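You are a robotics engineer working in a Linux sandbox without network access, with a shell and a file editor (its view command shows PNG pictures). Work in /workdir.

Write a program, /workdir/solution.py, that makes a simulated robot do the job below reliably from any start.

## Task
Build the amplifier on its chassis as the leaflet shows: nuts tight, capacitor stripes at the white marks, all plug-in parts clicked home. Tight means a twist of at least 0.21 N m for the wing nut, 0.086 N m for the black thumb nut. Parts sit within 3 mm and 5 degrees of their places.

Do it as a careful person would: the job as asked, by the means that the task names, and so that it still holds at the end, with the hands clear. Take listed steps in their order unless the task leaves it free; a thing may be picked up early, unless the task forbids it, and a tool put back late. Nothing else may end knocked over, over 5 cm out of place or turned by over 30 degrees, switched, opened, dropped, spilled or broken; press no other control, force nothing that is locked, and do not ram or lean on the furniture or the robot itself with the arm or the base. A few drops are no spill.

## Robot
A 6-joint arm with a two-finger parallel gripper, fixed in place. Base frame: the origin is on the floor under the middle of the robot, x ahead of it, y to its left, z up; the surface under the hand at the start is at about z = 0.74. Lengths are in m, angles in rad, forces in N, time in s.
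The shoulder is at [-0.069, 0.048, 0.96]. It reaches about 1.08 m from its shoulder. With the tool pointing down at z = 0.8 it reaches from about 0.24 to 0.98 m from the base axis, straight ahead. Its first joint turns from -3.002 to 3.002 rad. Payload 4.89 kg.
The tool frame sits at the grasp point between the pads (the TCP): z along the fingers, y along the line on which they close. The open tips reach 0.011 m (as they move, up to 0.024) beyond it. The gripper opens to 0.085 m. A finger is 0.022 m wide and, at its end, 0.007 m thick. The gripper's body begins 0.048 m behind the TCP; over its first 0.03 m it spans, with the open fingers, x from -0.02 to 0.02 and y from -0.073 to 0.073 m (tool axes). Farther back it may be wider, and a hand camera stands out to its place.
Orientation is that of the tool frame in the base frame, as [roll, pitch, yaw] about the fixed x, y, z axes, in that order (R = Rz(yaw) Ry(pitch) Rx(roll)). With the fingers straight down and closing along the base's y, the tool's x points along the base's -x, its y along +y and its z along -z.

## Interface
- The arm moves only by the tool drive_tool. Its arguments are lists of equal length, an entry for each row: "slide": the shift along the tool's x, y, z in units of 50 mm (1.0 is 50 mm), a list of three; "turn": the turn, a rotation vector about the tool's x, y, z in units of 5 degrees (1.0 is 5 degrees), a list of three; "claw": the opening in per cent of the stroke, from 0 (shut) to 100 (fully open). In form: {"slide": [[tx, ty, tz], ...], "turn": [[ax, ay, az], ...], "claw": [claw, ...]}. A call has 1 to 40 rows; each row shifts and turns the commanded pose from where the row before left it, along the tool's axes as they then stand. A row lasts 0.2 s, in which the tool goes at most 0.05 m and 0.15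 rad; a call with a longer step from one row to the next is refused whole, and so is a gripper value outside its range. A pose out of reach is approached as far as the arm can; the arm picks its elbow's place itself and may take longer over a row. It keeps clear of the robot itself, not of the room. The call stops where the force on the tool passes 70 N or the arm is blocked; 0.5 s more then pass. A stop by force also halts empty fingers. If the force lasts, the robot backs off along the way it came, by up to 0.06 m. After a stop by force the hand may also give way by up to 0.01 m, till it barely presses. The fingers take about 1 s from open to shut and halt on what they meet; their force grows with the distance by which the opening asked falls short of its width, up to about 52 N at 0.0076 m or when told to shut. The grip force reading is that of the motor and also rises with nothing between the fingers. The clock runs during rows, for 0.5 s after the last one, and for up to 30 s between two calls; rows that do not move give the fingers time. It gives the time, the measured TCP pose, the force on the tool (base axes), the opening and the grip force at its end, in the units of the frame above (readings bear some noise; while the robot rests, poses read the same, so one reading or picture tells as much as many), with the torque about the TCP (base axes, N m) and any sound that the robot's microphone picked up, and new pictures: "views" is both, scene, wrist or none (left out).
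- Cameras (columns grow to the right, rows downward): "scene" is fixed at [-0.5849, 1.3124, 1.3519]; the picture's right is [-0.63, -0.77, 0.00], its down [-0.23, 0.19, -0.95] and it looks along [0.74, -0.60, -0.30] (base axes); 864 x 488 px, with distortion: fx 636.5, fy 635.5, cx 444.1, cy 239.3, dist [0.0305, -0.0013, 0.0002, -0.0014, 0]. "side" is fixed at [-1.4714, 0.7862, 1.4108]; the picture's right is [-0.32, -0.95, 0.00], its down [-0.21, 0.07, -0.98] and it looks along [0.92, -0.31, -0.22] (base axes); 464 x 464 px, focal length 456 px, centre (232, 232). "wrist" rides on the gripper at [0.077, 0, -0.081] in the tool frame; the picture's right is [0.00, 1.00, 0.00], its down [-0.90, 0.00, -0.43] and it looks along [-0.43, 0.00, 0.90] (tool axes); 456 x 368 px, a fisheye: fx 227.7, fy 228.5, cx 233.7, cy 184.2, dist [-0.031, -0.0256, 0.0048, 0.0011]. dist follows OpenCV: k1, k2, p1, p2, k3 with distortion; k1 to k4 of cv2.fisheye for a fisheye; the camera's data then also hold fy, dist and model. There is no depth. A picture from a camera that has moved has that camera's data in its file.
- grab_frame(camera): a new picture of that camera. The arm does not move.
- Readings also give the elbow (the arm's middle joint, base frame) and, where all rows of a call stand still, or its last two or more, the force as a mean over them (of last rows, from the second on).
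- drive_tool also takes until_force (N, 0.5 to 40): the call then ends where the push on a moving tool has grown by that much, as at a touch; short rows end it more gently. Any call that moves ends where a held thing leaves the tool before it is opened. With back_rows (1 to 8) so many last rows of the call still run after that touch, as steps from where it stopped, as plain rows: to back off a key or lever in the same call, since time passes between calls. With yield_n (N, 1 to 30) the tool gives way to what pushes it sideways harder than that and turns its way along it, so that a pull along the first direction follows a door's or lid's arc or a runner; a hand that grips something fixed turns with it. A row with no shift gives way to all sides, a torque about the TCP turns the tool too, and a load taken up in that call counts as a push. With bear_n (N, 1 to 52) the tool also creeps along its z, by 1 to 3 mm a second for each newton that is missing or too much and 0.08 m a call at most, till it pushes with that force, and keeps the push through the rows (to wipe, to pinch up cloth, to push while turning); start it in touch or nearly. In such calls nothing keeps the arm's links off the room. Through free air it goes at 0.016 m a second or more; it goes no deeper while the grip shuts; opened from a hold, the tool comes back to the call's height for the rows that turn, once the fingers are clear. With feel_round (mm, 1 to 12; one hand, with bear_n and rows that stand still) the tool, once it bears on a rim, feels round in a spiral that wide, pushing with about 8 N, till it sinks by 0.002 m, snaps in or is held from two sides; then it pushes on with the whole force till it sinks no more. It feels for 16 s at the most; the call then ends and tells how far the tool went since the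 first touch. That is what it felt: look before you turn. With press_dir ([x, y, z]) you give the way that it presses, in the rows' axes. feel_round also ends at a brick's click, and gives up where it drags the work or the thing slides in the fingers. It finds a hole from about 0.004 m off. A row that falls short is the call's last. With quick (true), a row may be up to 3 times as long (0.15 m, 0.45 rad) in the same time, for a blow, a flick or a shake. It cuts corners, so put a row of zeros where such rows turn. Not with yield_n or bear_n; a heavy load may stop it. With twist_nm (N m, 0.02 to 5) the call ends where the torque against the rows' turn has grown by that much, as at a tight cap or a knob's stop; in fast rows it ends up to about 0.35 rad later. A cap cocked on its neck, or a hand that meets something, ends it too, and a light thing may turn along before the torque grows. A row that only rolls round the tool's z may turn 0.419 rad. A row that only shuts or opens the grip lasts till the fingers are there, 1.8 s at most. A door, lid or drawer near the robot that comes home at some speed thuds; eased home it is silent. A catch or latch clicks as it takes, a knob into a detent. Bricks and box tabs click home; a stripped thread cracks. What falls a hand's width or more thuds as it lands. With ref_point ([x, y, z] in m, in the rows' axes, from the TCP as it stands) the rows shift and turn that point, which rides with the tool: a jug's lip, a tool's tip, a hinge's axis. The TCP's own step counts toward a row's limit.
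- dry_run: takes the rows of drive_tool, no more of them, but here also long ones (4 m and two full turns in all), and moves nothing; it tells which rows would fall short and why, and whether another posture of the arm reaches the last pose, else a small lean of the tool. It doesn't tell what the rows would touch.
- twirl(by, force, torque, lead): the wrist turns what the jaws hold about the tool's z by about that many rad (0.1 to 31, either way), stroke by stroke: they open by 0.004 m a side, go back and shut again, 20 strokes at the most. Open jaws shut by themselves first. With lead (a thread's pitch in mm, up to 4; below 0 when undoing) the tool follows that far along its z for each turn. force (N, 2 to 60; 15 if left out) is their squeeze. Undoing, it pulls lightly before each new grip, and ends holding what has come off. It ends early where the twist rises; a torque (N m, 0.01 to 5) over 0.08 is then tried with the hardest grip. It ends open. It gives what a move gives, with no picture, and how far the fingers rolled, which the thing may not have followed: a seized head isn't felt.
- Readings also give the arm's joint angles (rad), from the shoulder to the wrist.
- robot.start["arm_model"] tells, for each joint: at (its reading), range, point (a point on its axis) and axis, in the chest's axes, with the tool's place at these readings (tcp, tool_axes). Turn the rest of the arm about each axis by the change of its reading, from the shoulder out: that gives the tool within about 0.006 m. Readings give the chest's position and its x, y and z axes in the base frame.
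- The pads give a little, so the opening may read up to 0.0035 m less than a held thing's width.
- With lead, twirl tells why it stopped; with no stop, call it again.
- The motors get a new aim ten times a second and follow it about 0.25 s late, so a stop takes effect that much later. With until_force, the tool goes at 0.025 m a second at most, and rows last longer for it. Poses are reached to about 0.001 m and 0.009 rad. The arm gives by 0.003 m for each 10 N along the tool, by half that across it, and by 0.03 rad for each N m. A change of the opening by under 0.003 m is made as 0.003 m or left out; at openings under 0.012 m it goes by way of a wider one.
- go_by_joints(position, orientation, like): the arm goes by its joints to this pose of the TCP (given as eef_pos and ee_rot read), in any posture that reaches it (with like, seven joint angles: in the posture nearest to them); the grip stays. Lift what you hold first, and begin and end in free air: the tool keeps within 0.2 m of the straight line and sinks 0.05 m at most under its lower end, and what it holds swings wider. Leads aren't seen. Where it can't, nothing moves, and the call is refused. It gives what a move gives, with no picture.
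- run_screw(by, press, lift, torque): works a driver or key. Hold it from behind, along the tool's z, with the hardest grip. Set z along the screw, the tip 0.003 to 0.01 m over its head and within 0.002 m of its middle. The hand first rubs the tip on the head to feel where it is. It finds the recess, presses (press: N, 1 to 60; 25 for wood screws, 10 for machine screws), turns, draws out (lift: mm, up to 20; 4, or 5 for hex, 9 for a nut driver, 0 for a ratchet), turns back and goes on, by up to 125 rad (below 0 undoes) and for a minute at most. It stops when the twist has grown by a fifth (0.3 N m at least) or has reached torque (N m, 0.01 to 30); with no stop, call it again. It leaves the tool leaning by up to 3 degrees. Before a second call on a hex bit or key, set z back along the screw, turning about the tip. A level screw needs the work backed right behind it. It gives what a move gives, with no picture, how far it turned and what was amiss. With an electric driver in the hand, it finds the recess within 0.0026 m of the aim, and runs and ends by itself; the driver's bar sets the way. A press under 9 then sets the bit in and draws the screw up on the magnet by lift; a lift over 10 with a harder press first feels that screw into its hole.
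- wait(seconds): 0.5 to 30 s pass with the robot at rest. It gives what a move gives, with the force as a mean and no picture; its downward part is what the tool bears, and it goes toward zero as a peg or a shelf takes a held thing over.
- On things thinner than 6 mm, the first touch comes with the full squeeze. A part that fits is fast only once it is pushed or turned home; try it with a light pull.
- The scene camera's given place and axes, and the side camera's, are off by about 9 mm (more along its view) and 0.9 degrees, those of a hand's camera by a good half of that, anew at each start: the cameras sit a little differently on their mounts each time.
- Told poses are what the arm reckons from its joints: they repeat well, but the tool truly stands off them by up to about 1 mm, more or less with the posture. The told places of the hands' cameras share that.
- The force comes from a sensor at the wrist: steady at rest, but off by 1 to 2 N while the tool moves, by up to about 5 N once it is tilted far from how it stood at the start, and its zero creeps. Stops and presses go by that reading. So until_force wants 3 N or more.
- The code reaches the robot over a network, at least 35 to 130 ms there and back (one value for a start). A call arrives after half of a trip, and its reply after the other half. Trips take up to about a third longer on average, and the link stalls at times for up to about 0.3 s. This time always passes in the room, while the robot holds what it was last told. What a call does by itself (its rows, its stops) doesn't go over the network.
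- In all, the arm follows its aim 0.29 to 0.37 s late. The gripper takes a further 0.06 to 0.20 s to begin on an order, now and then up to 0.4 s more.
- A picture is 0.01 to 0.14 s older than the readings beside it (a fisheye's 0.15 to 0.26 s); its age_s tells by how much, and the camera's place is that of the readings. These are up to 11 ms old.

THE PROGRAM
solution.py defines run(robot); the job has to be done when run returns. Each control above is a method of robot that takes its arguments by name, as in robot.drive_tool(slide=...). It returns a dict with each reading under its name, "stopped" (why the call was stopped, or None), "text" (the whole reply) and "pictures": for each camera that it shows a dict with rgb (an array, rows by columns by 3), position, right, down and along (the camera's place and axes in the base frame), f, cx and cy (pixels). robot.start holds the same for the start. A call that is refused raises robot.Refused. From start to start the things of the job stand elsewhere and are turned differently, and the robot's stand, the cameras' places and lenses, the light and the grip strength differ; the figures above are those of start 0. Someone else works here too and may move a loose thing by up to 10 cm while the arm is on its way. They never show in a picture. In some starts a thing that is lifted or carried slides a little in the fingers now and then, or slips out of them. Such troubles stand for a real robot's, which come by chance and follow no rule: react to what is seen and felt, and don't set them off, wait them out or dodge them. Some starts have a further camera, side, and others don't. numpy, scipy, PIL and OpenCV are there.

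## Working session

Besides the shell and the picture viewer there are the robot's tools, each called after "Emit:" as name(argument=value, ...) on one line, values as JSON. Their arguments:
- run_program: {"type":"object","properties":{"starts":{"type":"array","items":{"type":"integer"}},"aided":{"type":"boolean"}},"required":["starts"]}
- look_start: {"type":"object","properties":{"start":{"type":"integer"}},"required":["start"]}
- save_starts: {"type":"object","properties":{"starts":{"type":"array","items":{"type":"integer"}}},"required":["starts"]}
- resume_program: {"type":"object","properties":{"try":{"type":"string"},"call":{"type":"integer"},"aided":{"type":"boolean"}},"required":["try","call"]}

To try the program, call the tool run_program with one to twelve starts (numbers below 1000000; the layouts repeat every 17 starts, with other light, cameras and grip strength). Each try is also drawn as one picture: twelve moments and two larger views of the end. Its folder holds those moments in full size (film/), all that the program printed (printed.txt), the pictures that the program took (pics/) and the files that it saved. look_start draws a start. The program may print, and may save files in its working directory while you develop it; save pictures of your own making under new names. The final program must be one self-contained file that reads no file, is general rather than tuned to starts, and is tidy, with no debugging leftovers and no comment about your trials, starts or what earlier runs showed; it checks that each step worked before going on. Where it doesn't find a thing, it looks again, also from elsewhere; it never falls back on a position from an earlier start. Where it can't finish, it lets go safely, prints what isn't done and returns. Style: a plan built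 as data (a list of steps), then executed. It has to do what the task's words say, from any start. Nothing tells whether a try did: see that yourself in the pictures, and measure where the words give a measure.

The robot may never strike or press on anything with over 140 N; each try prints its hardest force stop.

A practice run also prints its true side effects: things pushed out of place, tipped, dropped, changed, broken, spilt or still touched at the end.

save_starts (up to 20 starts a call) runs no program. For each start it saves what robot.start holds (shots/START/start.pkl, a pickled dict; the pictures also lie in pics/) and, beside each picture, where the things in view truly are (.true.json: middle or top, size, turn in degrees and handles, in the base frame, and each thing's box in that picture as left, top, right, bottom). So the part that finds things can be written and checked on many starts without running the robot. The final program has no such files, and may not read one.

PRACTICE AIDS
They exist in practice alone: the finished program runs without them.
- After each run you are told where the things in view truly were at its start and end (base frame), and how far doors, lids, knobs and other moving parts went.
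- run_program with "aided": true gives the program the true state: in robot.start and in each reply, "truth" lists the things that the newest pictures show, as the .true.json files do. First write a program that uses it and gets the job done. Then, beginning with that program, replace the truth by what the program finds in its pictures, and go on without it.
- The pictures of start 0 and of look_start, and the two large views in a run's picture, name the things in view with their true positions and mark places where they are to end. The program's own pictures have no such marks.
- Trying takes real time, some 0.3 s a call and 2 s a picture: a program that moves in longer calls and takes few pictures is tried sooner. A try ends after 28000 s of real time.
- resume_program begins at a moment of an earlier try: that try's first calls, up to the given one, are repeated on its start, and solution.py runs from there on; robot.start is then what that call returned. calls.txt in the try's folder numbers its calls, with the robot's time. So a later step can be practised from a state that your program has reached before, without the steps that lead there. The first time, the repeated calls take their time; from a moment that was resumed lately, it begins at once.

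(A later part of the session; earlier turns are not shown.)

```bash
cd /workdir; cat src/p20*.py src/p30*.py
```

```text
# ---------------------------------------------------------------- pictures

class Lens:
    """What all pictures of the hand camera share: its told place on the tool, and its error."""

    def __init__(self):
        self.told_in_tool, self.readings = CAMERA_IN_TOOL, 0
        self.error = np.eye(4)
        self.blur = 0.8

    def note(self, tool, told):
        """Averages the told place over the readings, which are noisy."""
        self.readings += 1
        offset = as_six(inverse(tool @ self.told_in_tool) @ told)
        self.told_in_tool = self.told_in_tool @ nudge(offset / self.readings)


class View:
    """A picture of the hand camera."""

    def __init__(self, picture, lens, gap):
        self.lens, self.gap = lens, gap
        self.raw = np.asarray(picture['rgb'])
        self.focal = np.array([picture['f'], picture.get('fy', picture['f'])])
        self.centre = np.array([picture['cx'], picture['cy']])
        self.bend = np.r_[np.asarray(picture['dist'])[3::-1], 1.0]
        axes = np.array([picture[name] for name in ('right', 'down', 'along')], float).T
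        self.told = shift(*picture['position'])
        self.told[:3, :3] = Rotation.from_matrix(axes).as_matrix()
        self.tint = self.bench_colour() / COLOURS[BENCH]
        self.images, self.paints = {}, None

    def bench_colour(self):
        """How the lit wood of the bench comes out in this picture."""
        colours = cv2.blur(self.raw, (3, 3))[:260:3, ::3].reshape(-1, 3) + 1.0
        red, green, blue = colours.T
        wood = colours[(red > 60) & (np.abs(green / red - 0.85) < 0.13)
                       & (np.abs(blue / green - 0.76) < 0.16)]
        if len(wood) < 100:
            return COLOURS[BENCH]
        return np.median(wood[wood[:, 0] > 0.9 * np.median(wood[:, 0])], axis=0)

    @property
    def pose(self):
        return self.told @ self.lens.error

    @property
    def tool(self):
        return self.told @ inverse(self.lens.told_in_tool)

    @property
    def eye(self):
        return place_of(self.pose)

    def image(self, scale=1):
        """The picture in neutral light, smoothed for reading it at every scale-th pixel."""
        if scale not in self.images:
            sigma = math.hypot(0.45, 0.8 * math.sqrt(scale ** 2 - 1))
            self.images[scale] = cv2.GaussianBlur(np.float32(self.raw / self.tint), (0, 0), sigma)
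        return self.images[scale]

    def project(self, local):
        radius = np.hypot(local[..., 0], local[..., 1])
        angle = np.arctan2(radius, local[..., 2])
        bent = angle * np.polyval(self.bend, np.minimum(angle, 1.4) ** 2) / np.maximum(radius, 1e-9)
        return self.centre + self.focal * local[..., :2] * bent[..., None]

    def pixels(self, points):
        return self.project(carry(inverse(self.pose), points))

    def rays(self, pixels):
        flat = (pixels - self.centre) / self.focal
        bent = angle = np.maximum(np.linalg.norm(flat, axis=-1, keepdims=True), 1e-9)
        for _ in range(6):
            angle = bent / np.polyval(self.bend, np.minimum(angle, 1.4) ** 2)
        return np.concatenate([flat / bent * np.sin(angle), np.cos(angle)], -1) @ self.pose[:3, :3].T

    def on_level(self, pixels, height):
        ways = self.rays(np.asarray(pixels, float))
        return self.eye + ways * (height - self.eye[2]) / np.minimum(ways[..., 2:], -1e-3)

    def shows(self, pixels, margin=5):
        """Which pixels lie in the lens's circle and clear of the gripper's body."""
        rows, columns = self.raw.shape[:2]
        u, v = pixels[..., 0], pixels[..., 1]
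        aside = np.abs(u - self.centre[0])
        return ((np.minimum(u, v) > margin) & (u < columns - margin) & (v < rows - 45 - margin)
                & (np.linalg.norm(pixels - self.centre, axis=-1) < 0.96 * self.focal[0] - margin)
                & ((v < 268 - margin) | (aside < 1050 * self.gap - 5)))

    def sample(self, pixels, scale=1):
        grid = pixels.astype(np.float32)
        return cv2.remap(self.image(scale), grid[..., 0], grid[..., 1], cv2.INTER_CUBIC,
                         borderMode=cv2.BORDER_REPLICATE)


# ---------------------------------------------------------------- fitting models to pictures

TAPS = np.arange(-3.0, 3.1)
FINE_TAPS = np.arange(-4.75, 4.8, 0.5)
GRAIN = 3.0


def shaded(paint, normal):
    return COLOURS[paint] * (0.68 + 0.32 * np.maximum(normal[..., 2:], 0))


class Edges:
    """How well a view bears out a model's edges, for each shift across each of them.

    The colours across an edge are taken as a Gaussian process around the model's colours, which
    lets every face vary in shade and gloss. The evidence is its odds against an arbitrary picture.
    """

    def __init__(self, view, solids, pose, around=(), scale=1, reach=3, spacing=3.5, spread=1):
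        self.view = view
        eye = view.eye
        step = spacing * scale * length(place_of(pose) - eye) / view.focal[0]
        found = [s.edges(carry(inverse(pose), eye), step) for s in solids if s.sharp]
        points, ways = np.vstack([f[0] for f in found]), np.vstack([f[1] for f in found])
        self.step, self.all_points = step, points
        world = carry(pose, points)
        pixels = view.pixels(world)
        along = view.pixels(carry(pose, points + ways * MM)) - pixels
        across = unit(along) @ [[0, 1], [-1, 0]]
        scene = [(solids, pose), (finger_solids(view.gap), view.tool), *around]
        far = np.linalg.norm(world - eye, axis=1)
        keep = np.flatnonzero(view.shows(pixels) & (np.linalg.norm(along, axis=1) * far > 0.07))
        keep = keep[trace(scene, eye, unit(world[keep] - eye))[0] > far[keep] - 0.3 * MM]
        taps = pixels[keep, None] + across[keep, None] * FINE_TAPS[:, None] * scale
        _, paint, face, normal = trace(scene, eye, view.rays(taps.reshape(-1, 2)))
        paint, face = paint.reshape(-1, len(FINE_TAPS)), face.reshape(-1, len(FINE_TAPS))
        colour = shaded(paint, normal.reshape(*paint.shape, 3))
        half = len(FINE_TAPS) // 2
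        good = (face[:, half - 1] != face[:, half]) & ~(paint[:, 3:-3] == HAND).any(1)
        self.kept = keep = keep[good]
        self.points, self.pixels, self.across = points[keep], pixels[keep], across[keep]
        self.shifts = np.arange(-reach, reach + 0.1, 0.5) * scale
        self.scale = scale
        self.evidence = np.zeros((0, len(self.shifts)))
        if len(keep):
            self.evidence = self.weigh(colour[good], paint[good], face[good], reach, spread)

    def weigh(self, colour, paint, face, reach, spread):
        blur = np.exp(-0.5 * ((TAPS[:, None] - FINE_TAPS) / (self.view.lens.blur * spread)) ** 2)
        blur /= blur.sum(1, keepdims=True)
        apart = np.abs(FINE_TAPS[:, None] - FINE_TAPS)
        alike = (face[:, :, None] == face[:, None, :]) * np.exp(-0.5 * (apart / 12) ** 2)
        size = 3 * len(TAPS)
        cover = np.eye(size) * GRAIN ** 2 + np.kron(blur @ alike @ blur.T, np.eye(3) * 7 ** 2)
        for change in (0.3 * colour, np.repeat(GLOSS[paint][..., None], 3, -1)):
            effect = np.einsum('tf,nfc->ntcf', blur, change).reshape(len(colour), size, -1)
            cover += effect @ alike @ effect.transpose(0, 2, 1)
        anything = np.eye(size) * GRAIN ** 2 + np.kron(blur @ np.exp(-apart / 25) @ blur.T,
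                                                       55 ** 2 + np.eye(3) * 22 ** 2)
        offsets = np.arange(TAPS[0] - reach, TAPS[-1] + reach + 0.1, 0.5) * self.scale
        line = self.view.sample(self.pixels[:, None] + self.across[:, None] * offsets[:, None],
                                self.scale)
        windows = np.arange(len(self.shifts))[:, None] + 2 * np.arange(len(TAPS))
        seen = line[:, windows].reshape(len(colour), len(self.shifts), size)

        def likelihood(error, covariance):
            misfit = ((error @ np.linalg.inv(covariance)) * error).sum(-1)
            return (-0.5 * (8 + size) * np.log1p(misfit / 8)
                    - 0.5 * np.linalg.slogdet(covariance)[1][..., None])

        expected = (blur @ colour).reshape(len(colour), 1, size)
        return (likelihood(seen - expected, cover)
                - likelihood(seen - np.tile(0.7 * COLOURS[BENCH], len(TAPS)), anything))

    def support(self, shifts):
        """The bounded evidence of every edge point at these shifts (points along the last axis)."""
        index = np.rint((shifts - self.shifts[0]) / (0.5 * self.scale)).astype(int)
        index = np.clip(index, 0, len(self.shifts) - 1)
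        return np.tanh(self.evidence / 8)[np.arange(len(self.evidence)), index]

    def score(self):
        return float(self.support(np.zeros(len(self.evidence))).sum() / (len(self.evidence) + 3))

    def best_slide(self):
        """The shift of the whole model in the picture that fits best, and its score."""
        steps = self.shifts[::2]
        slides = np.array([s for s in itertools.product(steps, steps) if length(s) <= steps[-1]])
        scores = self.support(slides @ self.across.T).sum(1) / (len(self.evidence) + 3)
        return slides[scores.argmax()], float(scores.max())

    def matches(self, predicted, slack):
        """The likeliest shift of each edge point near the predicted one, and its weight."""
        rows = np.arange(len(self.evidence))
        pull = 0.5 * ((self.shifts - predicted[:, None]) / (slack * self.scale)) ** 2
        best = np.clip((self.evidence - pull).argmax(1), 1, len(self.shifts) - 2)
        before, peak, after = (self.evidence[rows, best + k] for k in (-1, 0, 1))
        bend = np.maximum(2 * peak - before - after, 1e-6)
        within = np.clip((after - before) / (2 * bend), -1, 1)
        weight = bend / (bend + 1.5) / (1 + np.exp(-np.clip(peak / 2, -20, 20)))
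        return self.shifts[best] + within * 0.5 * self.scale, weight * (np.abs(within) < 1)

    def predicted(self, camera_from_model):
        moved = self.view.project(carry(camera_from_model, self.points)) - self.pixels
        return (moved * self.across).sum(1)


def settle(edge_sets, poses_for, leeway, values=None):
    """The values for which poses_for(values), one pose of the model in each view's camera frame,
    fits the edges best. leeway is how far each value is expected to lie from zero."""
    leeway = np.asarray(leeway, float)
    values = np.zeros(len(leeway)) if values is None else values

    def predict(trial):
        return [e.predicted(pose) for e, pose in zip(edge_sets, poses_for(trial))]

    scale = np.concatenate([np.full(len(e.points), e.scale) for e in edge_sets])
    base = np.concatenate(predict(values))
    slopes = np.array([(np.concatenate(predict(values + 1e-5 * axis)) - base) / 1e-5
                       for axis in np.eye(len(values))]).T / scale[:, None]
    for slack in (2.0, 1.2, 0.8, 0.5, 0.4, 0.4):
        predicted = predict(values)
        found = [e.matches(p, slack) for e, p in zip(edge_sets, predicted)]
        error = (np.concatenate([f[0] for f in found]) - np.concatenate(predicted)) / scale
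        weight = np.concatenate([f[1] for f in found]) / (1 + (error / slack) ** 2) / 0.6 ** 2
        normal = slopes.T @ (slopes * weight[:, None]) + np.diag(leeway ** -2)
        values = values + np.linalg.solve(normal, slopes.T @ (weight * error) - values / leeway ** 2)
    return values


def moved(pose, values, pivot, axes=np.eye(3)):
    """The pose, shifted and turned about a point by six values along some axes."""
    return shift(*axes @ values[:3]) @ turned_about(pose, pivot, axes @ values[3:])


def middle_of(solids):
    corners = np.vstack([solid.corners for solid in solids])
    return (corners.min(0) + corners.max(0)) / 2


ON_LEVEL = (0.01, 0.01, 1e-6, 1e-6, 1e-6, 0.3)
COARSE_TO_FINE = ((2, 3), (1, 3), (1, 2))
WIDE_TO_FINE = ((3, 4), *COARSE_TO_FINE)


def fit_pose(views, solids, pose, leeway=ON_LEVEL, around=(), stages=COARSE_TO_FINE, axes=np.eye(3)):
    """The pose near the given one that fits the views best, and its score from -1 to 1."""
    pivot, values = carry(pose, middle_of(solids)), np.zeros(6)

    def poses_for(trial):
        return [inverse(view.pose) @ moved(pose, trial, pivot, axes) for view in views]

    for scale, reach in stages:
        edges = [Edges(view, solids, moved(pose, values, pivot, axes), around, scale, reach)
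                 for view in views]
        values = settle(edges, poses_for, leeway, values)
    support = np.concatenate([e.support(e.predicted(p)) for e, p in zip(edges, poses_for(values))])
    return moved(pose, values, pivot, axes), float(support.sum() / (len(support) + 3))


def slid_into_place(view, solids, pose, around=(), scale=2, reach=5):
    """The pose after the level shift that fits the view best, and its score."""
    slide, score = Edges(view, solids, pose, around, scale, reach, spacing=2.5).best_slide()
    middle = carry(pose, middle_of(solids))
    return shift(*view.on_level(view.pixels(middle) + slide, middle[2]) - middle) @ pose, score


def fit_lens(lens, sightings):
    """Finds where the camera truly sits from (views, solids, pose) of things that stand still.

    Returns the things' poses.
    """
    poses = [pose for _, _, pose in sightings]
    leeway = [0.005] * 3 + [0.02] * 3 + [0.01, 0.01, 0.005, 1e-6, 1e-6, 0.1] * len(poses)
    pairs = [(k, view) for k, (views, _, _) in enumerate(sightings) for view in views]
    for scale, reach in ((2, 4), (1.5, 3), (1, 3), (1, 2)):
        def things(trial):
            return [moved(pose, trial[6 * k + 6:6 * k + 12], place_of(pose))
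                    for k, pose in enumerate(poses)]

        def poses_for(trial):
            placed, error = things(trial), lens.error @ nudge(trial[:6])
            return [inverse(view.told @ error) @ placed[k] for k, view in pairs]

        values = settle([Edges(view, sightings[k][1], poses[k], (), scale, reach, spacing=5)
                         for k, view in pairs], poses_for, leeway)
        poses, lens.error = things(values), lens.error @ nudge(values[:6])
    return poses
# ---------------------------------------------------------------- the kit (millimetres)

UPRIGHT, INVERTED = np.eye(4), turn(math.pi * X)
X_UP, X_DOWN = turn(-90 * DEG * Y), turn(90 * DEG * Y)
Y_UP, Y_DOWN = turn(90 * DEG * X), turn(-90 * DEG * X)
SPINS = 24


class Grip:
    """Two opposite faces of a part: the axis through them, their distance and their extent."""

    def __init__(self, axis, width, corner, opposite):
        self.axis, self.width = axis, width * MM
        steps = [np.linspace(a, b, 1 if a == b else 7) for a, b in zip(corner, opposite)]
        self.patch = np.array(list(itertools.product(*steps))) * MM


@dataclass(eq=False)
class Kind:
    """A part's frame has its origin under its middle and z along the way it is put on.

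    colours: the paints to look out for; stances: the ways it can rest; twins: how many turns about
    z leave it the same; two_ended: so does turning it over; cylinder: it can be gripped from all
    round; rests: how high over the bench it may be laid out; sure: the merit that close views of
    it must reach; squeeze: how far under its width the fingers are told to shut.
    """
    name: str
    colours: str
    solids: list
    grips: list = ()
    stances: tuple = (UPRIGHT,)
    twins: int = 1
    two_ended: bool = False
    cylinder: bool = False
    rests: tuple = (0.0,)
    sure: float = 0.5
    squeeze: float = 0.02

    def __post_init__(self):
        self.corners = np.vstack([solid.corners for solid in self.solids])
        self.middle = (self.corners.min(0) + self.corners.max(0)) / 2
        self.radius = np.linalg.norm(self.corners - self.middle, axis=1).max()
        self.skin = np.vstack([solid.edges(np.ones(3), 0.014)[0] for solid in self.solids])

    def middle_at(self, pose):
        return carry(pose, self.middle)

    def lowest(self, pose):
        return carry(pose, self.corners)[:, 2].min()

    def highest(self, pose):
        return carry(pose, self.corners)[:, 2].max()

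    def resting(self, orientation, place, level):
        """The pose with this orientation whose middle is over a place and that rests on a level."""
        pose = shift(*-self.middle_at(orientation)) @ orientation
        return shift(place[0], place[1], level - self.lowest(pose)) @ pose

    def same_as(self, pose):
        """All poses in which the part fills the same place."""
        ends = [pose] + [pose @ turned_about(UPRIGHT, self.middle, math.pi * X)] * self.two_ended
        return [end @ turn(k * math.tau / self.twins * Z) for end in ends for k in range(self.twins)]


DARK, PALE = 'black navy', 'steel grey white fins paper chassis'
STUDS = [(x, y) for x in (-96, 96) for y in (-61, 61)]
BOARD_X, BOLT_X = 47, -118
WING_OUTLINE = np.array([(1.2, 5), (8.7, 5), (15.8, 11), (15.6, 16), (6, 16)])
STRIPE = [(5.5, -2.55), (11.6, -5.05), (12.5, 0), (11.6, 5.05), (5.5, 2.55)]
POTS = (-20, 5, 30)

CHASSIS = Kind('chassis', 'chassis', [
    Solid('chassis', (323, 163), (4, 8.2), sharp=False),
    Solid('chassis', (323.8, 3), (4, 38.7), (0, 80.7)),
    Solid('chassis', (323.8, 3), (4, 17.2), (0, -80.7)),
    *[Solid('chassis', (3, 158.4), (4, 17.2), (x, 0)) for x in (-160.4, 160.4)],
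    *[Solid('brass', 9.3, (8, 20), (BOARD_X + x, y)) for x, y in STUDS],
    *[Solid('steel', 3.5, (20, 27.5), (BOARD_X + x, y)) for x, y in STUDS],
    Solid('steel', 3.2, (8, 53), (BOLT_X, 0)),
    *[Solid(paint, 9.4, (82.2, 93.8), (27.9, 50 + 24 * k), axis=1)
      for k, paint in enumerate(('red', 'black', 'red', 'black'))]])
PAD = Kind('rubber pad', DARK, [Solid('black', 56, (0, 4), bore=6.3)], [Grip(Y, 56, (0, 0, 0), (0, 0, 4))],
           twins=SPINS, two_ended=True, cylinder=True, rests=(0.02, 0.0), squeeze=0.006)
RING = Kind('ring transformer', 'orange red', [
    Solid('orange', 57.5, (2.5, 27.5), bore=10, sharp=False), Solid('black', 22.8, (0, 30.3), bore=7.5)],
    [Grip(Y, 57.5, (0, 0, 8), (0, 0, 22))], twins=SPINS, two_ended=True, cylinder=True)
DISC = Kind('clamp disc', PALE, [Solid('steel', 48, (0, 4), bore=6.2)], [Grip(Y, 48, (0, 0, 0), (0, 0, 4))],
            twins=SPINS, two_ended=True, cylinder=True, rests=(0.02, 0.0), squeeze=0.006)
WING_NUT = Kind('wing nut', PALE, [
    Solid('steel', 12, (0, 9), bore=4), Solid('steel', WING_OUTLINE, (-1.75, 1.75), axis=1),
    Solid('steel', WING_OUTLINE[::-1] * (1, -1), (-1.75, 1.75), axis=1)],
    [Grip(X, 32, (0, 0, 6), (0, 0, 15.5))], (Y_UP, UPRIGHT, INVERTED), twins=2, sure=0.36)
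BOARD = Kind('main board', 'green', [
    Solid('green', (210, 140), (0, 2)),
    *[Solid('black', 32, (2, 10), (-15, y), bore=26) for y in (-40, 40)],
    *[Solid('white', (5, 10), (2, 10), (3, y)) for y in (-40, 40)],
    Solid('fins', (20, 12), (2, 26), (-15, 0)),
    Solid('black', (36, 20), (2, 8), (-66, 28), bore=(30, 14)),
    Solid('black', (38, 38), (2, 5), (-66, -30)),
    *[Solid('steel', size, (5, top), (-66 + end * x, fuse + y)) for end in (-1, 1) for fuse in (-41, -19)
      for size, top, x, y in (((6, 2.9), 12.3, 13, -5.2), ((6, 2.9), 12.3, 13, 5.2),
                              ((6, 6.5), 9, 13, 0), ((2.2, 7.2), 11.9, 17.8, 0))],
    *[Solid('white', (10, 48), (2, 10), (x, 30), bore=(3, 41)) for x in (30, 68)],
    *[Solid('white', (15, 29), (2, 7), (x, -34), bore=(9, 23)) for x in (22, 74)]],
    [Grip(Y, 12, (-25, 0, 10), (-5, 0, 26)), Grip(X, 20, (-15, -6, 10), (-15, 6, 26))])
THUMB_NUT = Kind('thumb nut', DARK, [
    Solid('black', 8.8, (0, 8.4), bore=4.3), Solid('black', 15.2, (8.4, 18.6)),
    Solid('black', 13.2, (18.6, 20), bore=4.3)],
    [Grip(Y, 15.6, (0, 0, 8.5), (0, 0, 20))], (X_UP, UPRIGHT, INVERTED),
    twins=SPINS, cylinder=True, sure=0.77)
FUSE = Kind('fuse', PALE, [
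    Solid('white', 5.8, (6.7, 25.3)), Solid('steel', 6.2, (0, 6.7)), Solid('steel', 6.2, (25.3, 32))],
    [Grip(Z, 32, (-2, -2, 16), (2, 2, 16))], (X_UP,),
    twins=SPINS, two_ended=True, cylinder=True, rests=(0.01, 0.0))
RELAY = Kind('relay', 'blue', [Solid('black', (28.8, 12.8), (0, 3.5)), Solid('blue', (28.3, 12), (3.5, 26.3))],
             [Grip(X, 29, (0, -6, 8), (0, 6, 27)), Grip(Y, 13, (-10, 0, 8), (10, 0, 27))],
             (Y_UP, UPRIGHT, X_UP, INVERTED), twins=2)
COVER = Kind('fuse cover', 'yellow gold', [Solid('yellow', (44.8, 44.8), (0, 18.4))],
             [Grip(Y, 45, (-10, 0, 4), (10, 0, 19))], twins=4)
CAPACITOR = Kind('capacitor', f'{DARK} {PALE}', [
    Solid('navy', 23.9, (0, 39)), Solid('navy', 25, (4, 4.01), sharp=False),
    Solid('white', STRIPE, (1.5, 39.8))],
    [Grip(Y, 24.4, (0, 0, 10), (0, 0, 40))], (X_UP, UPRIGHT, INVERTED), cylinder=True)
CARD = Kind('amplifier card', f'red gold {PALE}', [
    Solid('gold', (2, 40.3), (0.1, 8.6)), Solid('red', (2, 50.1), (8.6, 43.6)),
    Solid('fins', (3, 38.2), (15.6, 43.5), (2.5, 0)), Solid('black', (2.6, 16), (20, 36), (-2.3, 0)),
    *[Solid('fins', (6.6, 1.4), (15.6, 43.5), (7.3, 4.6 * k), sharp=abs(k) == 4) for k in range(-4, 5)]],
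    [Grip(Y, 38, (4, 0, 20), (10.5, 0, 40))], (X_UP, X_DOWN))
CONTROL = Kind('control board', 'blue', [
    Solid('blue', (80, 30), (9, 11)), Solid('yellow', (7, 22), (11, 21), (-35, 0)),
    *[Solid('black', (8, 22), (0, 9), (x, 0)) for x in (-26, 26)],
    *[Solid('steel', (13, 13), (11, 18.4), (x, 0)) for x in POTS],
    *[Solid('steel', 6, (18.4, 31), (x, 0)) for x in POTS]],
    [Grip(Y, 13, (-1, 0, 12.5), (11, 0, 18.4))])
GREY_KNOB, ORANGE_KNOB = (
    Kind(f'{paint} knob', colours, [Solid(paint, 15.6, (0, 10.4)), Solid(paint, 14.4, (10.4, 14.9))], [Grip(Y, 16, (0, 0, 2), (0, 0, 12))],
         (UPRIGHT, X_UP), twins=SPINS, cylinder=True)
    for paint, colours in (('grey', f'navy {PALE}'), ('orange', 'orange red')))

CARD_RACK = Kind('card rack', 'wood', [
    Solid('wood', (90, 64), (0, 8)),
    *[Solid('wood', (9.6, 48.5), (8, 16), (x, 0), bore=(3, 42)) for x in (-27.5, 17.5)],
    *[Solid('wood', (6, 24), (8, 24), (x, 0)) for x in (-19.7, 25.3)]])
LEAFLET = Kind('leaflet', 'paper', [Solid('paper', [(0, 0), (190, 0), (146, 265)], (-212, 212), axis=0)])
```

```bash
cd /workdir; cat src/p40*.py src/p50*.py
```

```text
# ---------------------------------------------------------------- the arm

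STRAIGHT_DOWN = np.diag([-1.0, 1.0, -1.0, 1.0])
AIM_STEP = np.array([0.6 * MM] * 3 + [0.006] * 3)


def pointing_down(point, yaw, lean=0.0):
    """The tool at a point, its camera behind it as seen along yaw, its tips leaning forward."""
    return shift(*point) @ turn(yaw * Z) @ STRAIGHT_DOWN @ turn(-lean * Y)


class Kinematics:
    """The six joints, elbow up, with the lengths of the robot's own arm model."""

    def __init__(self, start):
        model = start['arm_model']
        points, axes = np.array(model['point']), np.array(model['axis'])
        side = axes[1]
        flat = points - np.outer(points @ side, side)
        self.base = points[0] + start['chest position']
        self.upper, self.fore = length(flat[3] - flat[1]), length(flat[4] - flat[3])
        self.elbow_aside, self.aside = (points[[3, 5]] - points[0]) @ side
        self.wrist = (points[6] - points[5]) @ -axes[5]
        self.hand = (np.array(model['tcp']) - points[5]) @ axes[6]
        self.limits = np.array([r for r in model['range'] if r[0] < r[1]])

    def joints(self, pose, spare=0.03):
        """The joint angles for a pose of the tool, or None where it is out of reach."""
        along = pose[:3, 2]
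        centre = place_of(pose) - self.hand * along - self.base
        if length(centre[:2]) < self.aside + 0.1:
            return None
        first = heading(centre) - math.asin(self.aside / length(centre[:2]))
        out = np.array([math.cos(first), math.sin(first), 0])
        side = np.cross(Z, out)
        axis = unit(np.cross(along, side))
        root = centre - self.wrist * axis
        far, high = root @ out, root[2]
        cosine = (far ** 2 + high ** 2 - self.upper ** 2 - self.fore ** 2) / (2 * self.upper * self.fore)
        if abs(cosine) > (0.985 if spare > 0 else 0.9995):
            return None
        third = math.acos(cosine)
        second = math.atan2(far, high) - math.atan2(self.fore * math.sin(third),
                                                    self.upper + self.fore * cosine)
        angles = np.array([first, second, third, second + third + math.atan2(axis[2], axis @ out),
                           math.acos(np.clip(along @ side, -1, 1)),
                           math.atan2(along @ np.cross(pose[:3, 0], axis), -axis @ pose[:3, 0])])
        inside = (angles > self.limits[:, 0] + spare) & (angles < self.limits[:, 1] - spare)
        return angles if inside.all() else None

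    def chain(self, angles):
        """The elbow, the forearm's end, both wrist joints, and the tool's pose."""
        first, second, third, fourth, fifth, sixth = angles
        out = np.array([math.cos(first), math.sin(first), 0])
        side = np.cross(Z, out)
        elbow = (self.base + self.elbow_aside * side
                 + self.upper * (math.sin(second) * out + math.cos(second) * Z))
        end = elbow + self.fore * (math.sin(second + third) * out + math.cos(second + third) * Z)
        root = end + (self.aside - self.elbow_aside) * side
        pitch = fourth - second - third
        axis = math.cos(pitch) * out + math.sin(pitch) * Z
        centre = root + self.wrist * axis
        along = math.cos(fifth) * side + math.sin(fifth) * np.cross(side, axis)
        across = -math.cos(sixth) * axis - math.sin(sixth) * np.cross(along, axis)
        pose = shift(*(centre + self.hand * along))
        pose[:3, :3] = np.array([across, np.cross(along, across), along]).T
        return np.array([elbow, end, root, centre]), pose

    def raised(self, angles, height):
        """The posture after lifting the tool from the shoulder, if the height is above zero."""
        swing = max(0, height) / length((self.chain(angles)[0][2] - self.base)[:2])
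        return angles - swing * np.array([0, 1, 0, 1, 0, 0])

    @staticmethod
    def between(first, last, per_row=1):
        """Postures on the way from one to another, so many for each row that it takes."""
        rows = 1 + int(np.abs((last - first) / [0.045, 0.045, 0.08, 0.12, 0.12, 0.12]).max())
        return np.linspace(first, last, rows * per_row + 1)[1:]


class Arm:
    """Drives the tool through poses in the base frame and keeps the newest readings."""

    def __init__(self, robot):
        self.robot = robot
        self.kinematics = Kinematics(robot.start)
        self.lens = Lens()
        self.heard, self.lost = '', False
        self.note(robot.start)
        self.aim = self.pose
        self.claw = min(100.0, 100 * self.gap / STROKE)

    def note(self, reply):
        self.reply = reply
        self.pose = shift(*reply['eef_pos'])
        self.pose[:3, :3] = Rotation.from_euler('xyz', reply['ee_rot']).as_matrix()
        self.gap = reply['finger_gap']
        self.force = np.array(reply.get('mean force', reply['ft_force']))
        self.twist = float(np.array(reply['torque']) @ -self.pose[:3, 2])
        self.heard += reply.get('heard') or ''
        self.stopped = reply['stopped']
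        self.lost = self.lost or 'left the tool' in (self.stopped or '')

    def call(self, control, **arguments):
        try:
            self.note(control(**arguments))
        except self.robot.Refused as refusal:
            raise Setback(f'the robot refused a move: {refusal}') from refusal

    def follow(self, poses, pace=0.045, rest=0, loaded=False, **options):
        """Goes through the poses by at most pace per row, then rests for some rows.

        Returns whether it got through. The rows count from the commanded pose, which the tool
        follows only to a step; unless it is loaded, the readings correct what is known of it.
        """
        rows, last = [], self.aim
        for pose in poses:
            move = as_six(inverse(last) @ pose)
            count = 1 + int(max(length(move[:3]) / pace, length(move[3:]) / (3.1 * pace)))
            stations = [last @ nudge(move * k / count) for k in range(count + 1)]
            rows += [as_six(inverse(a) @ b) for a, b in zip(stations, stations[1:])]
            last = pose
        rows = np.array(rows + [np.zeros(6)] * rest)
        for first in range(0, len(rows), 40):
            some = rows[first:first + 40]
            self.call(self.robot.drive_tool, slide=(some[:, :3] / 0.05).tolist(),
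                      turn=(some[:, 3:] / (5 * DEG)).tolist(), claw=[self.claw] * len(some),
                      views='none', **options)
            if self.stopped:
                self.aim = self.pose
                return False
        self.aim = self.pose if 'bear_n' in options or 'yield_n' in options else last
        if rest and not loaded:
            self.aim = self.pose @ nudge(np.clip(as_six(inverse(self.pose) @ self.aim),
                                                 -AIM_STEP, AIM_STEP))
        return True

    def go_exactly(self, pose):
        """A short way through the air by the joints, which the rows' steps do not blur."""
        angles = Rotation.from_matrix(pose[:3, :3]).as_euler('xyz')
        self.call(self.robot.go_by_joints, position=place_of(pose).tolist(), orientation=angles.tolist(),
                  like=list(self.reply['joint angles']))
        self.aim = self.pose if self.stopped else pose

    def grip(self, gap):
        self.claw, self.lost = float(np.clip(100 * gap / STROKE, 0, 100)), False
        self.follow([], rest=1, loaded=True)

    def steady_twist(self):
        twists = []
        for _ in range(5):
            self.follow([], rest=1, loaded=True)
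            twists.append(self.twist)
        return float(np.mean(twists))

    def look(self):
        view = View(self.robot.grab_frame(camera='wrist')['pictures']['wrist'], self.lens, self.gap)
        self.lens.note(self.pose, view.told)
        return view
# ---------------------------------------------------------------- telling paints apart

def likelihoods(view, colours):
    """The log-likelihood of every paint (last axis) for a view's colours, over an unknown one's."""
    result = np.empty(colours.shape[:-1] + (len(COLOURS),), np.float32)
    burnt_out = (colours * view.tint > 247) @ [1, 2, 4]
    for pattern in np.unique(burnt_out):
        where = burnt_out == pattern
        some, doubt = colours[where], np.diag([4.5 + 14 * (pattern >> k & 1) for k in range(3)]) ** 2
        for k, colour in enumerate(0.9 * COLOURS):
            cover = 0.27 ** 2 * np.outer(colour, colour) + GLOSS[k] ** 2 + doubt
            misfit = (((some - colour) @ np.linalg.inv(cover)) * (some - colour)).sum(-1)
            result[where, k] = 13 - 4.5 * np.log1p(misfit / 6) - 0.5 * np.linalg.slogdet(cover)[1]
    return result


def likeliest_paints(view):
    """For every pixel its paint's number; -1 for an unknown one, HAND where nothing shows."""
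    if view.paints is None:
        odds = likelihoods(view, view.image())
        view.paints = np.where(odds.max(-1) > -0.5, odds.argmax(-1), -1)
        view.paints[view.paints == HAND] = BLACK
        bench = cv2.morphologyEx(np.uint8(view.paints == BENCH), cv2.MORPH_OPEN, np.ones((3, 3)))
        _, labels, stats, _ = cv2.connectedComponentsWithStats(bench, connectivity=4)
        view.paints[(view.paints == BENCH) & ((stats[labels, cv2.CC_STAT_AREA] < 1500) | (bench == 0))] = -1
        pixels = np.mgrid[:odds.shape[1], :odds.shape[0]].T
        fingers = trace([(finger_solids(view.gap), view.tool)], view.eye,
                        view.rays(pixels[::2, ::2].reshape(-1, 2)))[1] == HAND
        fingers = cv2.resize(np.uint8(fingers.reshape(pixels[::2, ::2].shape[:2])), odds.shape[1::-1])
        view.paints[~view.shows(pixels) | (cv2.dilate(fingers, np.ones((19, 19))) > 0)] = HAND
    return view.paints


def paints_at(view, points):
    paints = likeliest_paints(view)
    pixels = np.clip(np.rint(view.pixels(points)).astype(int), 0, np.array(paints.shape[::-1]) - 1)
    return paints[pixels[..., 1], pixels[..., 0]]


def paint_numbers(names):
    return [PAINT_NAMES.index(name) for name in names.split()]


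# ---------------------------------------------------------------- recognising parts

class Window:
    """The pixels of a view around a point, in which a thing of some radius is sought."""

    def __init__(self, view, point, radius, reach, around=()):
        self.view = view
        per_metre = view.focal[0] / length(point - view.eye)
        self.step = max(0.8, radius * per_metre / (18 if radius < 0.1 else 36))
        self.reach = int(reach * per_metre / self.step + 1)
        half = int(1.1 * radius * per_metre / self.step + 4) + self.reach
        pixels = view.pixels(point) + self.step * np.mgrid[-half:half + 1, -half:half + 1].T
        inner = (slice(self.reach, -self.reach),) * 2
        ways = view.rays(pixels)
        self.ways = ways[inner]
        hand = (finger_solids(view.gap), view.tool)
        behind = trace([hand, *around], view.eye, ways.reshape(-1, 3))[1].reshape(ways.shape[:2])
        shown = view.shows(pixels, 2) & (cv2.dilate(np.uint8(behind == HAND), np.ones((3, 3))) == 0)
        odds = likelihoods(view, view.sample(pixels, 1 if self.step < 2 else 2))
        self.paints = 1 / (1 + np.exp(np.maximum(odds.max(-1, keepdims=True), 0) - odds - 2))
        self.ground = np.maximum(np.take_along_axis(self.paints, behind[..., None], -1)[..., 0],
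                                 self.paints[..., [BENCH, WOOD]].max(-1))
        self.paints[~shown], self.ground[~shown] = 0.4, 0.7
        self.bare = np.float32(behind == BENCH)

    def match(self, kind, pose):
        """How alike the kind looks here, from 0 to 1, and the pose slid to where it does most."""
        depth, paint, _, _ = trace([(kind.solids, pose)], self.view.eye, self.ways.reshape(-1, 3))
        paint = np.where(np.isfinite(depth), paint, -1).reshape(self.ways.shape[:2])
        body = np.uint8(paint >= 0)
        if not body.any():
            return 0.0, pose

        def mean(picture, mask):
            return cv2.matchTemplate(np.ascontiguousarray(picture), np.float32(mask / mask.sum()),
                                     cv2.TM_CCORR)

        masks = {k: paint == k for k in np.unique(paint) if k >= 0}
        weights = {k: mask.sum() ** 0.6 for k, mask in masks.items()}
        inside = sum(weights[k] * mean(self.paints[..., k], mask) for k, mask in masks.items())
        own = self.paints[..., list(masks)].max(-1)
        outside = mean(np.maximum(self.ground * (1 - 0.6 * own * self.bare), 0.6 * (1 - own)),
                       cv2.dilate(body, np.ones((7, 7))) > body)
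        scores = inside / sum(weights.values()) * outside
        cell = np.array(np.unravel_index(scores.argmax(), scores.shape))
        middle = kind.middle_at(pose)
        there = self.view.pixels(middle) + (cell[::-1] - self.reach) * self.step
        return float(scores.max()), shift(*self.view.on_level(there, middle[2]) - middle) @ pose


def orientations(kind, stances):
    """A kind's orientations on a level, as far as they look different."""
    for stance in stances:
        twins = kind.twins if abs(stance[2, 2]) > 0.9 else 1 + kind.two_ended
        for yaw in np.arange(0, 360 / twins, 15):
            yield turn(yaw * DEG * Z) @ stance


def recognise(views, kind, point, level, reach, around=(), stances=None):
    """The score and pose of a kind that rests on a level, about where the first view sees a point.

    The first view proposes poses, and all views judge them.
    """
    view = views[0]
    window = Window(view, point, kind.radius, reach, around)
    found = []
    for orientation in orientations(kind, stances or kind.stances):
        height = kind.middle_at(kind.resting(orientation, point, level))[2]
        place = view.on_level(view.pixels(point), height)
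        found.append(window.match(kind, kind.resting(orientation, place, level)))
    found.sort(key=lambda match: -match[0])
    others = [Window(other, kind.middle_at(found[0][1]), 1.2 * kind.radius, 2 * MM, around)
              for other in views[1:]]
    return max(((np.mean([score] + [other.match(kind, pose)[0] for other in others]), pose)
                for score, pose in found[:12]), key=lambda match: match[0])


def best_views(views, point, count):
    """The nearest views that show a point well."""
    ring = point + 0.012 * np.array([X, -X, Y, -Y])
    good = [view for view in views if (paints_at(view, ring) != HAND).all()]
    return sorted(good, key=lambda view: length(view.eye - point))[:count]


def patches(view, kind, level):
    """The middles of a view's patches that have a kind's colours and could be of its size."""
    mask = np.isin(likeliest_paints(view), paint_numbers(kind.colours))
    _, _, stats, centres = cv2.connectedComponentsWithStats(np.uint8(mask))
    for (*_, wide, high, area), centre in zip(stats[1:], centres[1:]):
        point = view.on_level(centre, level + kind.middle[2])
        far = length(point - view.eye)
        across = 2 * kind.radius * view.focal[0] / far
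        if (view.eye[2] - level > 0.6 * far and area > max(6, 0.04 * across ** 2)
                and max(wide, high) < 1.4 * across + 4):
            yield point


def sightings(views, kind, level, wanted, around=()):
    """Scores and poses, best first, of what looks like a kind at the points that are wanted."""
    tried, found = [], []
    for point, view in sorted(((point, view) for view in views for point in patches(view, kind, level)
                               if wanted(point)), key=lambda pair: length(pair[0] - pair[1].eye)):
        if all(length((point - other)[:2]) > 0.7 * kind.radius + 0.004 for other in tried):
            tried.append(point)
            judges = [view] + [other for other in best_views(views, point, 3) if other is not view]
            found.append(recognise(judges[:3], kind, point, level, 0.5 * kind.radius, around))
    return sorted(found, key=lambda match: -match[0])


# ---------------------------------------------------------------- big things, seen from above

def level_cells(frame, low, high, pitch):
    xs, ys = (np.arange(a, b, pitch) for a, b in zip(low, high))
    return carry(frame, np.stack([*np.meshgrid(xs, ys), np.zeros((len(ys), len(xs)))], -1))


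def best_oblong(filled, bare, pitch, half, yaws, open_back=False):
    """The score, cell and yaw of the oblong that is best filled and has a bare rim round it."""
    reach = int((length(half) + 0.03) / pitch)
    offsets = np.mgrid[-reach:reach + 1, -reach:reach + 1].T * pitch
    found = []
    for yaw in yaws:
        local = offsets @ turn(yaw * Z)[:2, :2]
        beyond = (np.abs(local) - half).max(-1)
        rim = (beyond > 0.003) & (beyond < 0.025) & (local[..., 1] < (half[1] if open_back else 1))
        inside, rim = np.float32((beyond < 0) / (beyond < 0).sum()), np.float32(rim / rim.sum())
        score = (cv2.filter2D(np.float32(filled), -1, inside - rim)
                 * np.minimum(1, 2 * cv2.filter2D(np.float32(bare), -1, rim)))
        found.append((score.max(), np.unravel_index(score.argmax(), score.shape), yaw))
    return max(found)


def chassis_guess(view):
    """Where a view shows a blue-grey oblong of the chassis's size with wood round it, or None."""
    cells = level_cells(shift(*view.eye[:2], BENCH_HEIGHT + 0.012), (-0.65, -0.65), (0.65, 0.65), 0.005)
    paints = paints_at(view, cells)
    score, cell, yaw = best_oblong(np.isin(paints, paint_numbers('chassis grey steel navy blue fins')),
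                                   paints == BENCH, 0.005, (0.162, 0.082), np.arange(60) * 3 * DEG)
    return shift(*cells[cell][:2], BENCH_HEIGHT) @ turn(yaw * Z) if score > 0.45 else None


def fit_chassis(view, guess):
    stages = ((4, 5), (3, 4), (2, 3))
    return max((fit_pose([view], CHASSIS.solids, guess @ turn(yaw * Z), (0.03, 0.03) + ON_LEVEL[2:],
                         (), stages) for yaw in (0, math.pi)), key=lambda fit: fit[1])


class Relief:
    """How high unknown things may stand on the bench: all space that no view shows to be empty."""

    LOW, HIGH, PITCH = np.array([-0.85, -0.5]), np.array([0.9, 0.65]), 0.005

    def __init__(self, views, frame):
        self.frame = frame
        self.cells = level_cells(frame, self.LOW, self.HIGH, self.PITCH)
        paints = np.array([paints_at(view, self.cells) for view in views])
        seen, bare = (paints != HAND).sum(0), (paints == BENCH).sum(0)
        self.bare = bare > 0.2 * seen
        wide = cv2.morphologyEx(np.uint8(self.bare), cv2.MORPH_OPEN, np.ones((9, 9)))
        self.bench = cv2.fillConvexPoly(0 * wide, cv2.convexHull(cv2.findNonZero(wide)), 1) > 0
        covered = np.uint8(self.bench & ~self.bare & (seen > 1))
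        standing = cv2.morphologyEx(covered, cv2.MORPH_OPEN, np.ones((3, 3))) > 0
        self.heights = np.zeros(standing.shape, np.float32)
        for height in np.arange(0.01, 0.31, 0.01):
            self.heights[standing] = height
            paints = np.array([paints_at(view, self.cells[standing] + height * Z) for view in views])
            standing[standing] = (paints == BENCH).sum(0) < np.clip((paints != HAND).sum(0) / 3, 1, 2)

    def leaflet(self):
        """The pose of the leaflet that stands behind the frame's origin, or None."""
        behind = np.abs(carry(inverse(self.frame), self.cells)[..., 0]) < 0.45
        score, cell, yaw = best_oblong((self.heights > 0) & behind, self.bare, self.PITCH,
                                       (0.212, 0.07), np.arange(-40, 41, 1.5) * DEG, open_back=True)
        pose = self.frame @ turn(yaw * Z)
        pose[:3, 3] = self.cells[cell]
        return pose @ shift(0, -0.07, 0) if score > 0.65 else None

    def leave_out(self, kind, pose, margin):
        """Forgets what stands where a thing with its own model does, down to what it rests on."""
        corners = np.int32(np.rint(self.index(carry(pose, kind.corners))))
        mask = cv2.fillConvexPoly(np.zeros(self.heights.shape, np.uint8), cv2.convexHull(corners), 1)
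        near = cv2.dilate(mask, np.ones((2 * int(margin / self.PITCH) + 1,) * 2)) > 0
        self.heights[near] = np.minimum(self.heights[near], max(0, kind.lowest(pose) - self.frame[2, 3] - 0.003))

    def index(self, points):
        return (carry(inverse(self.frame), points)[..., :2] - self.LOW) / self.PITCH

    def at(self, picture, points):
        cells = np.clip(np.rint(self.index(points)).astype(int), 0, np.array(picture.shape[::-1]) - 1)
        return picture[cells[..., 1], cells[..., 0]]
```

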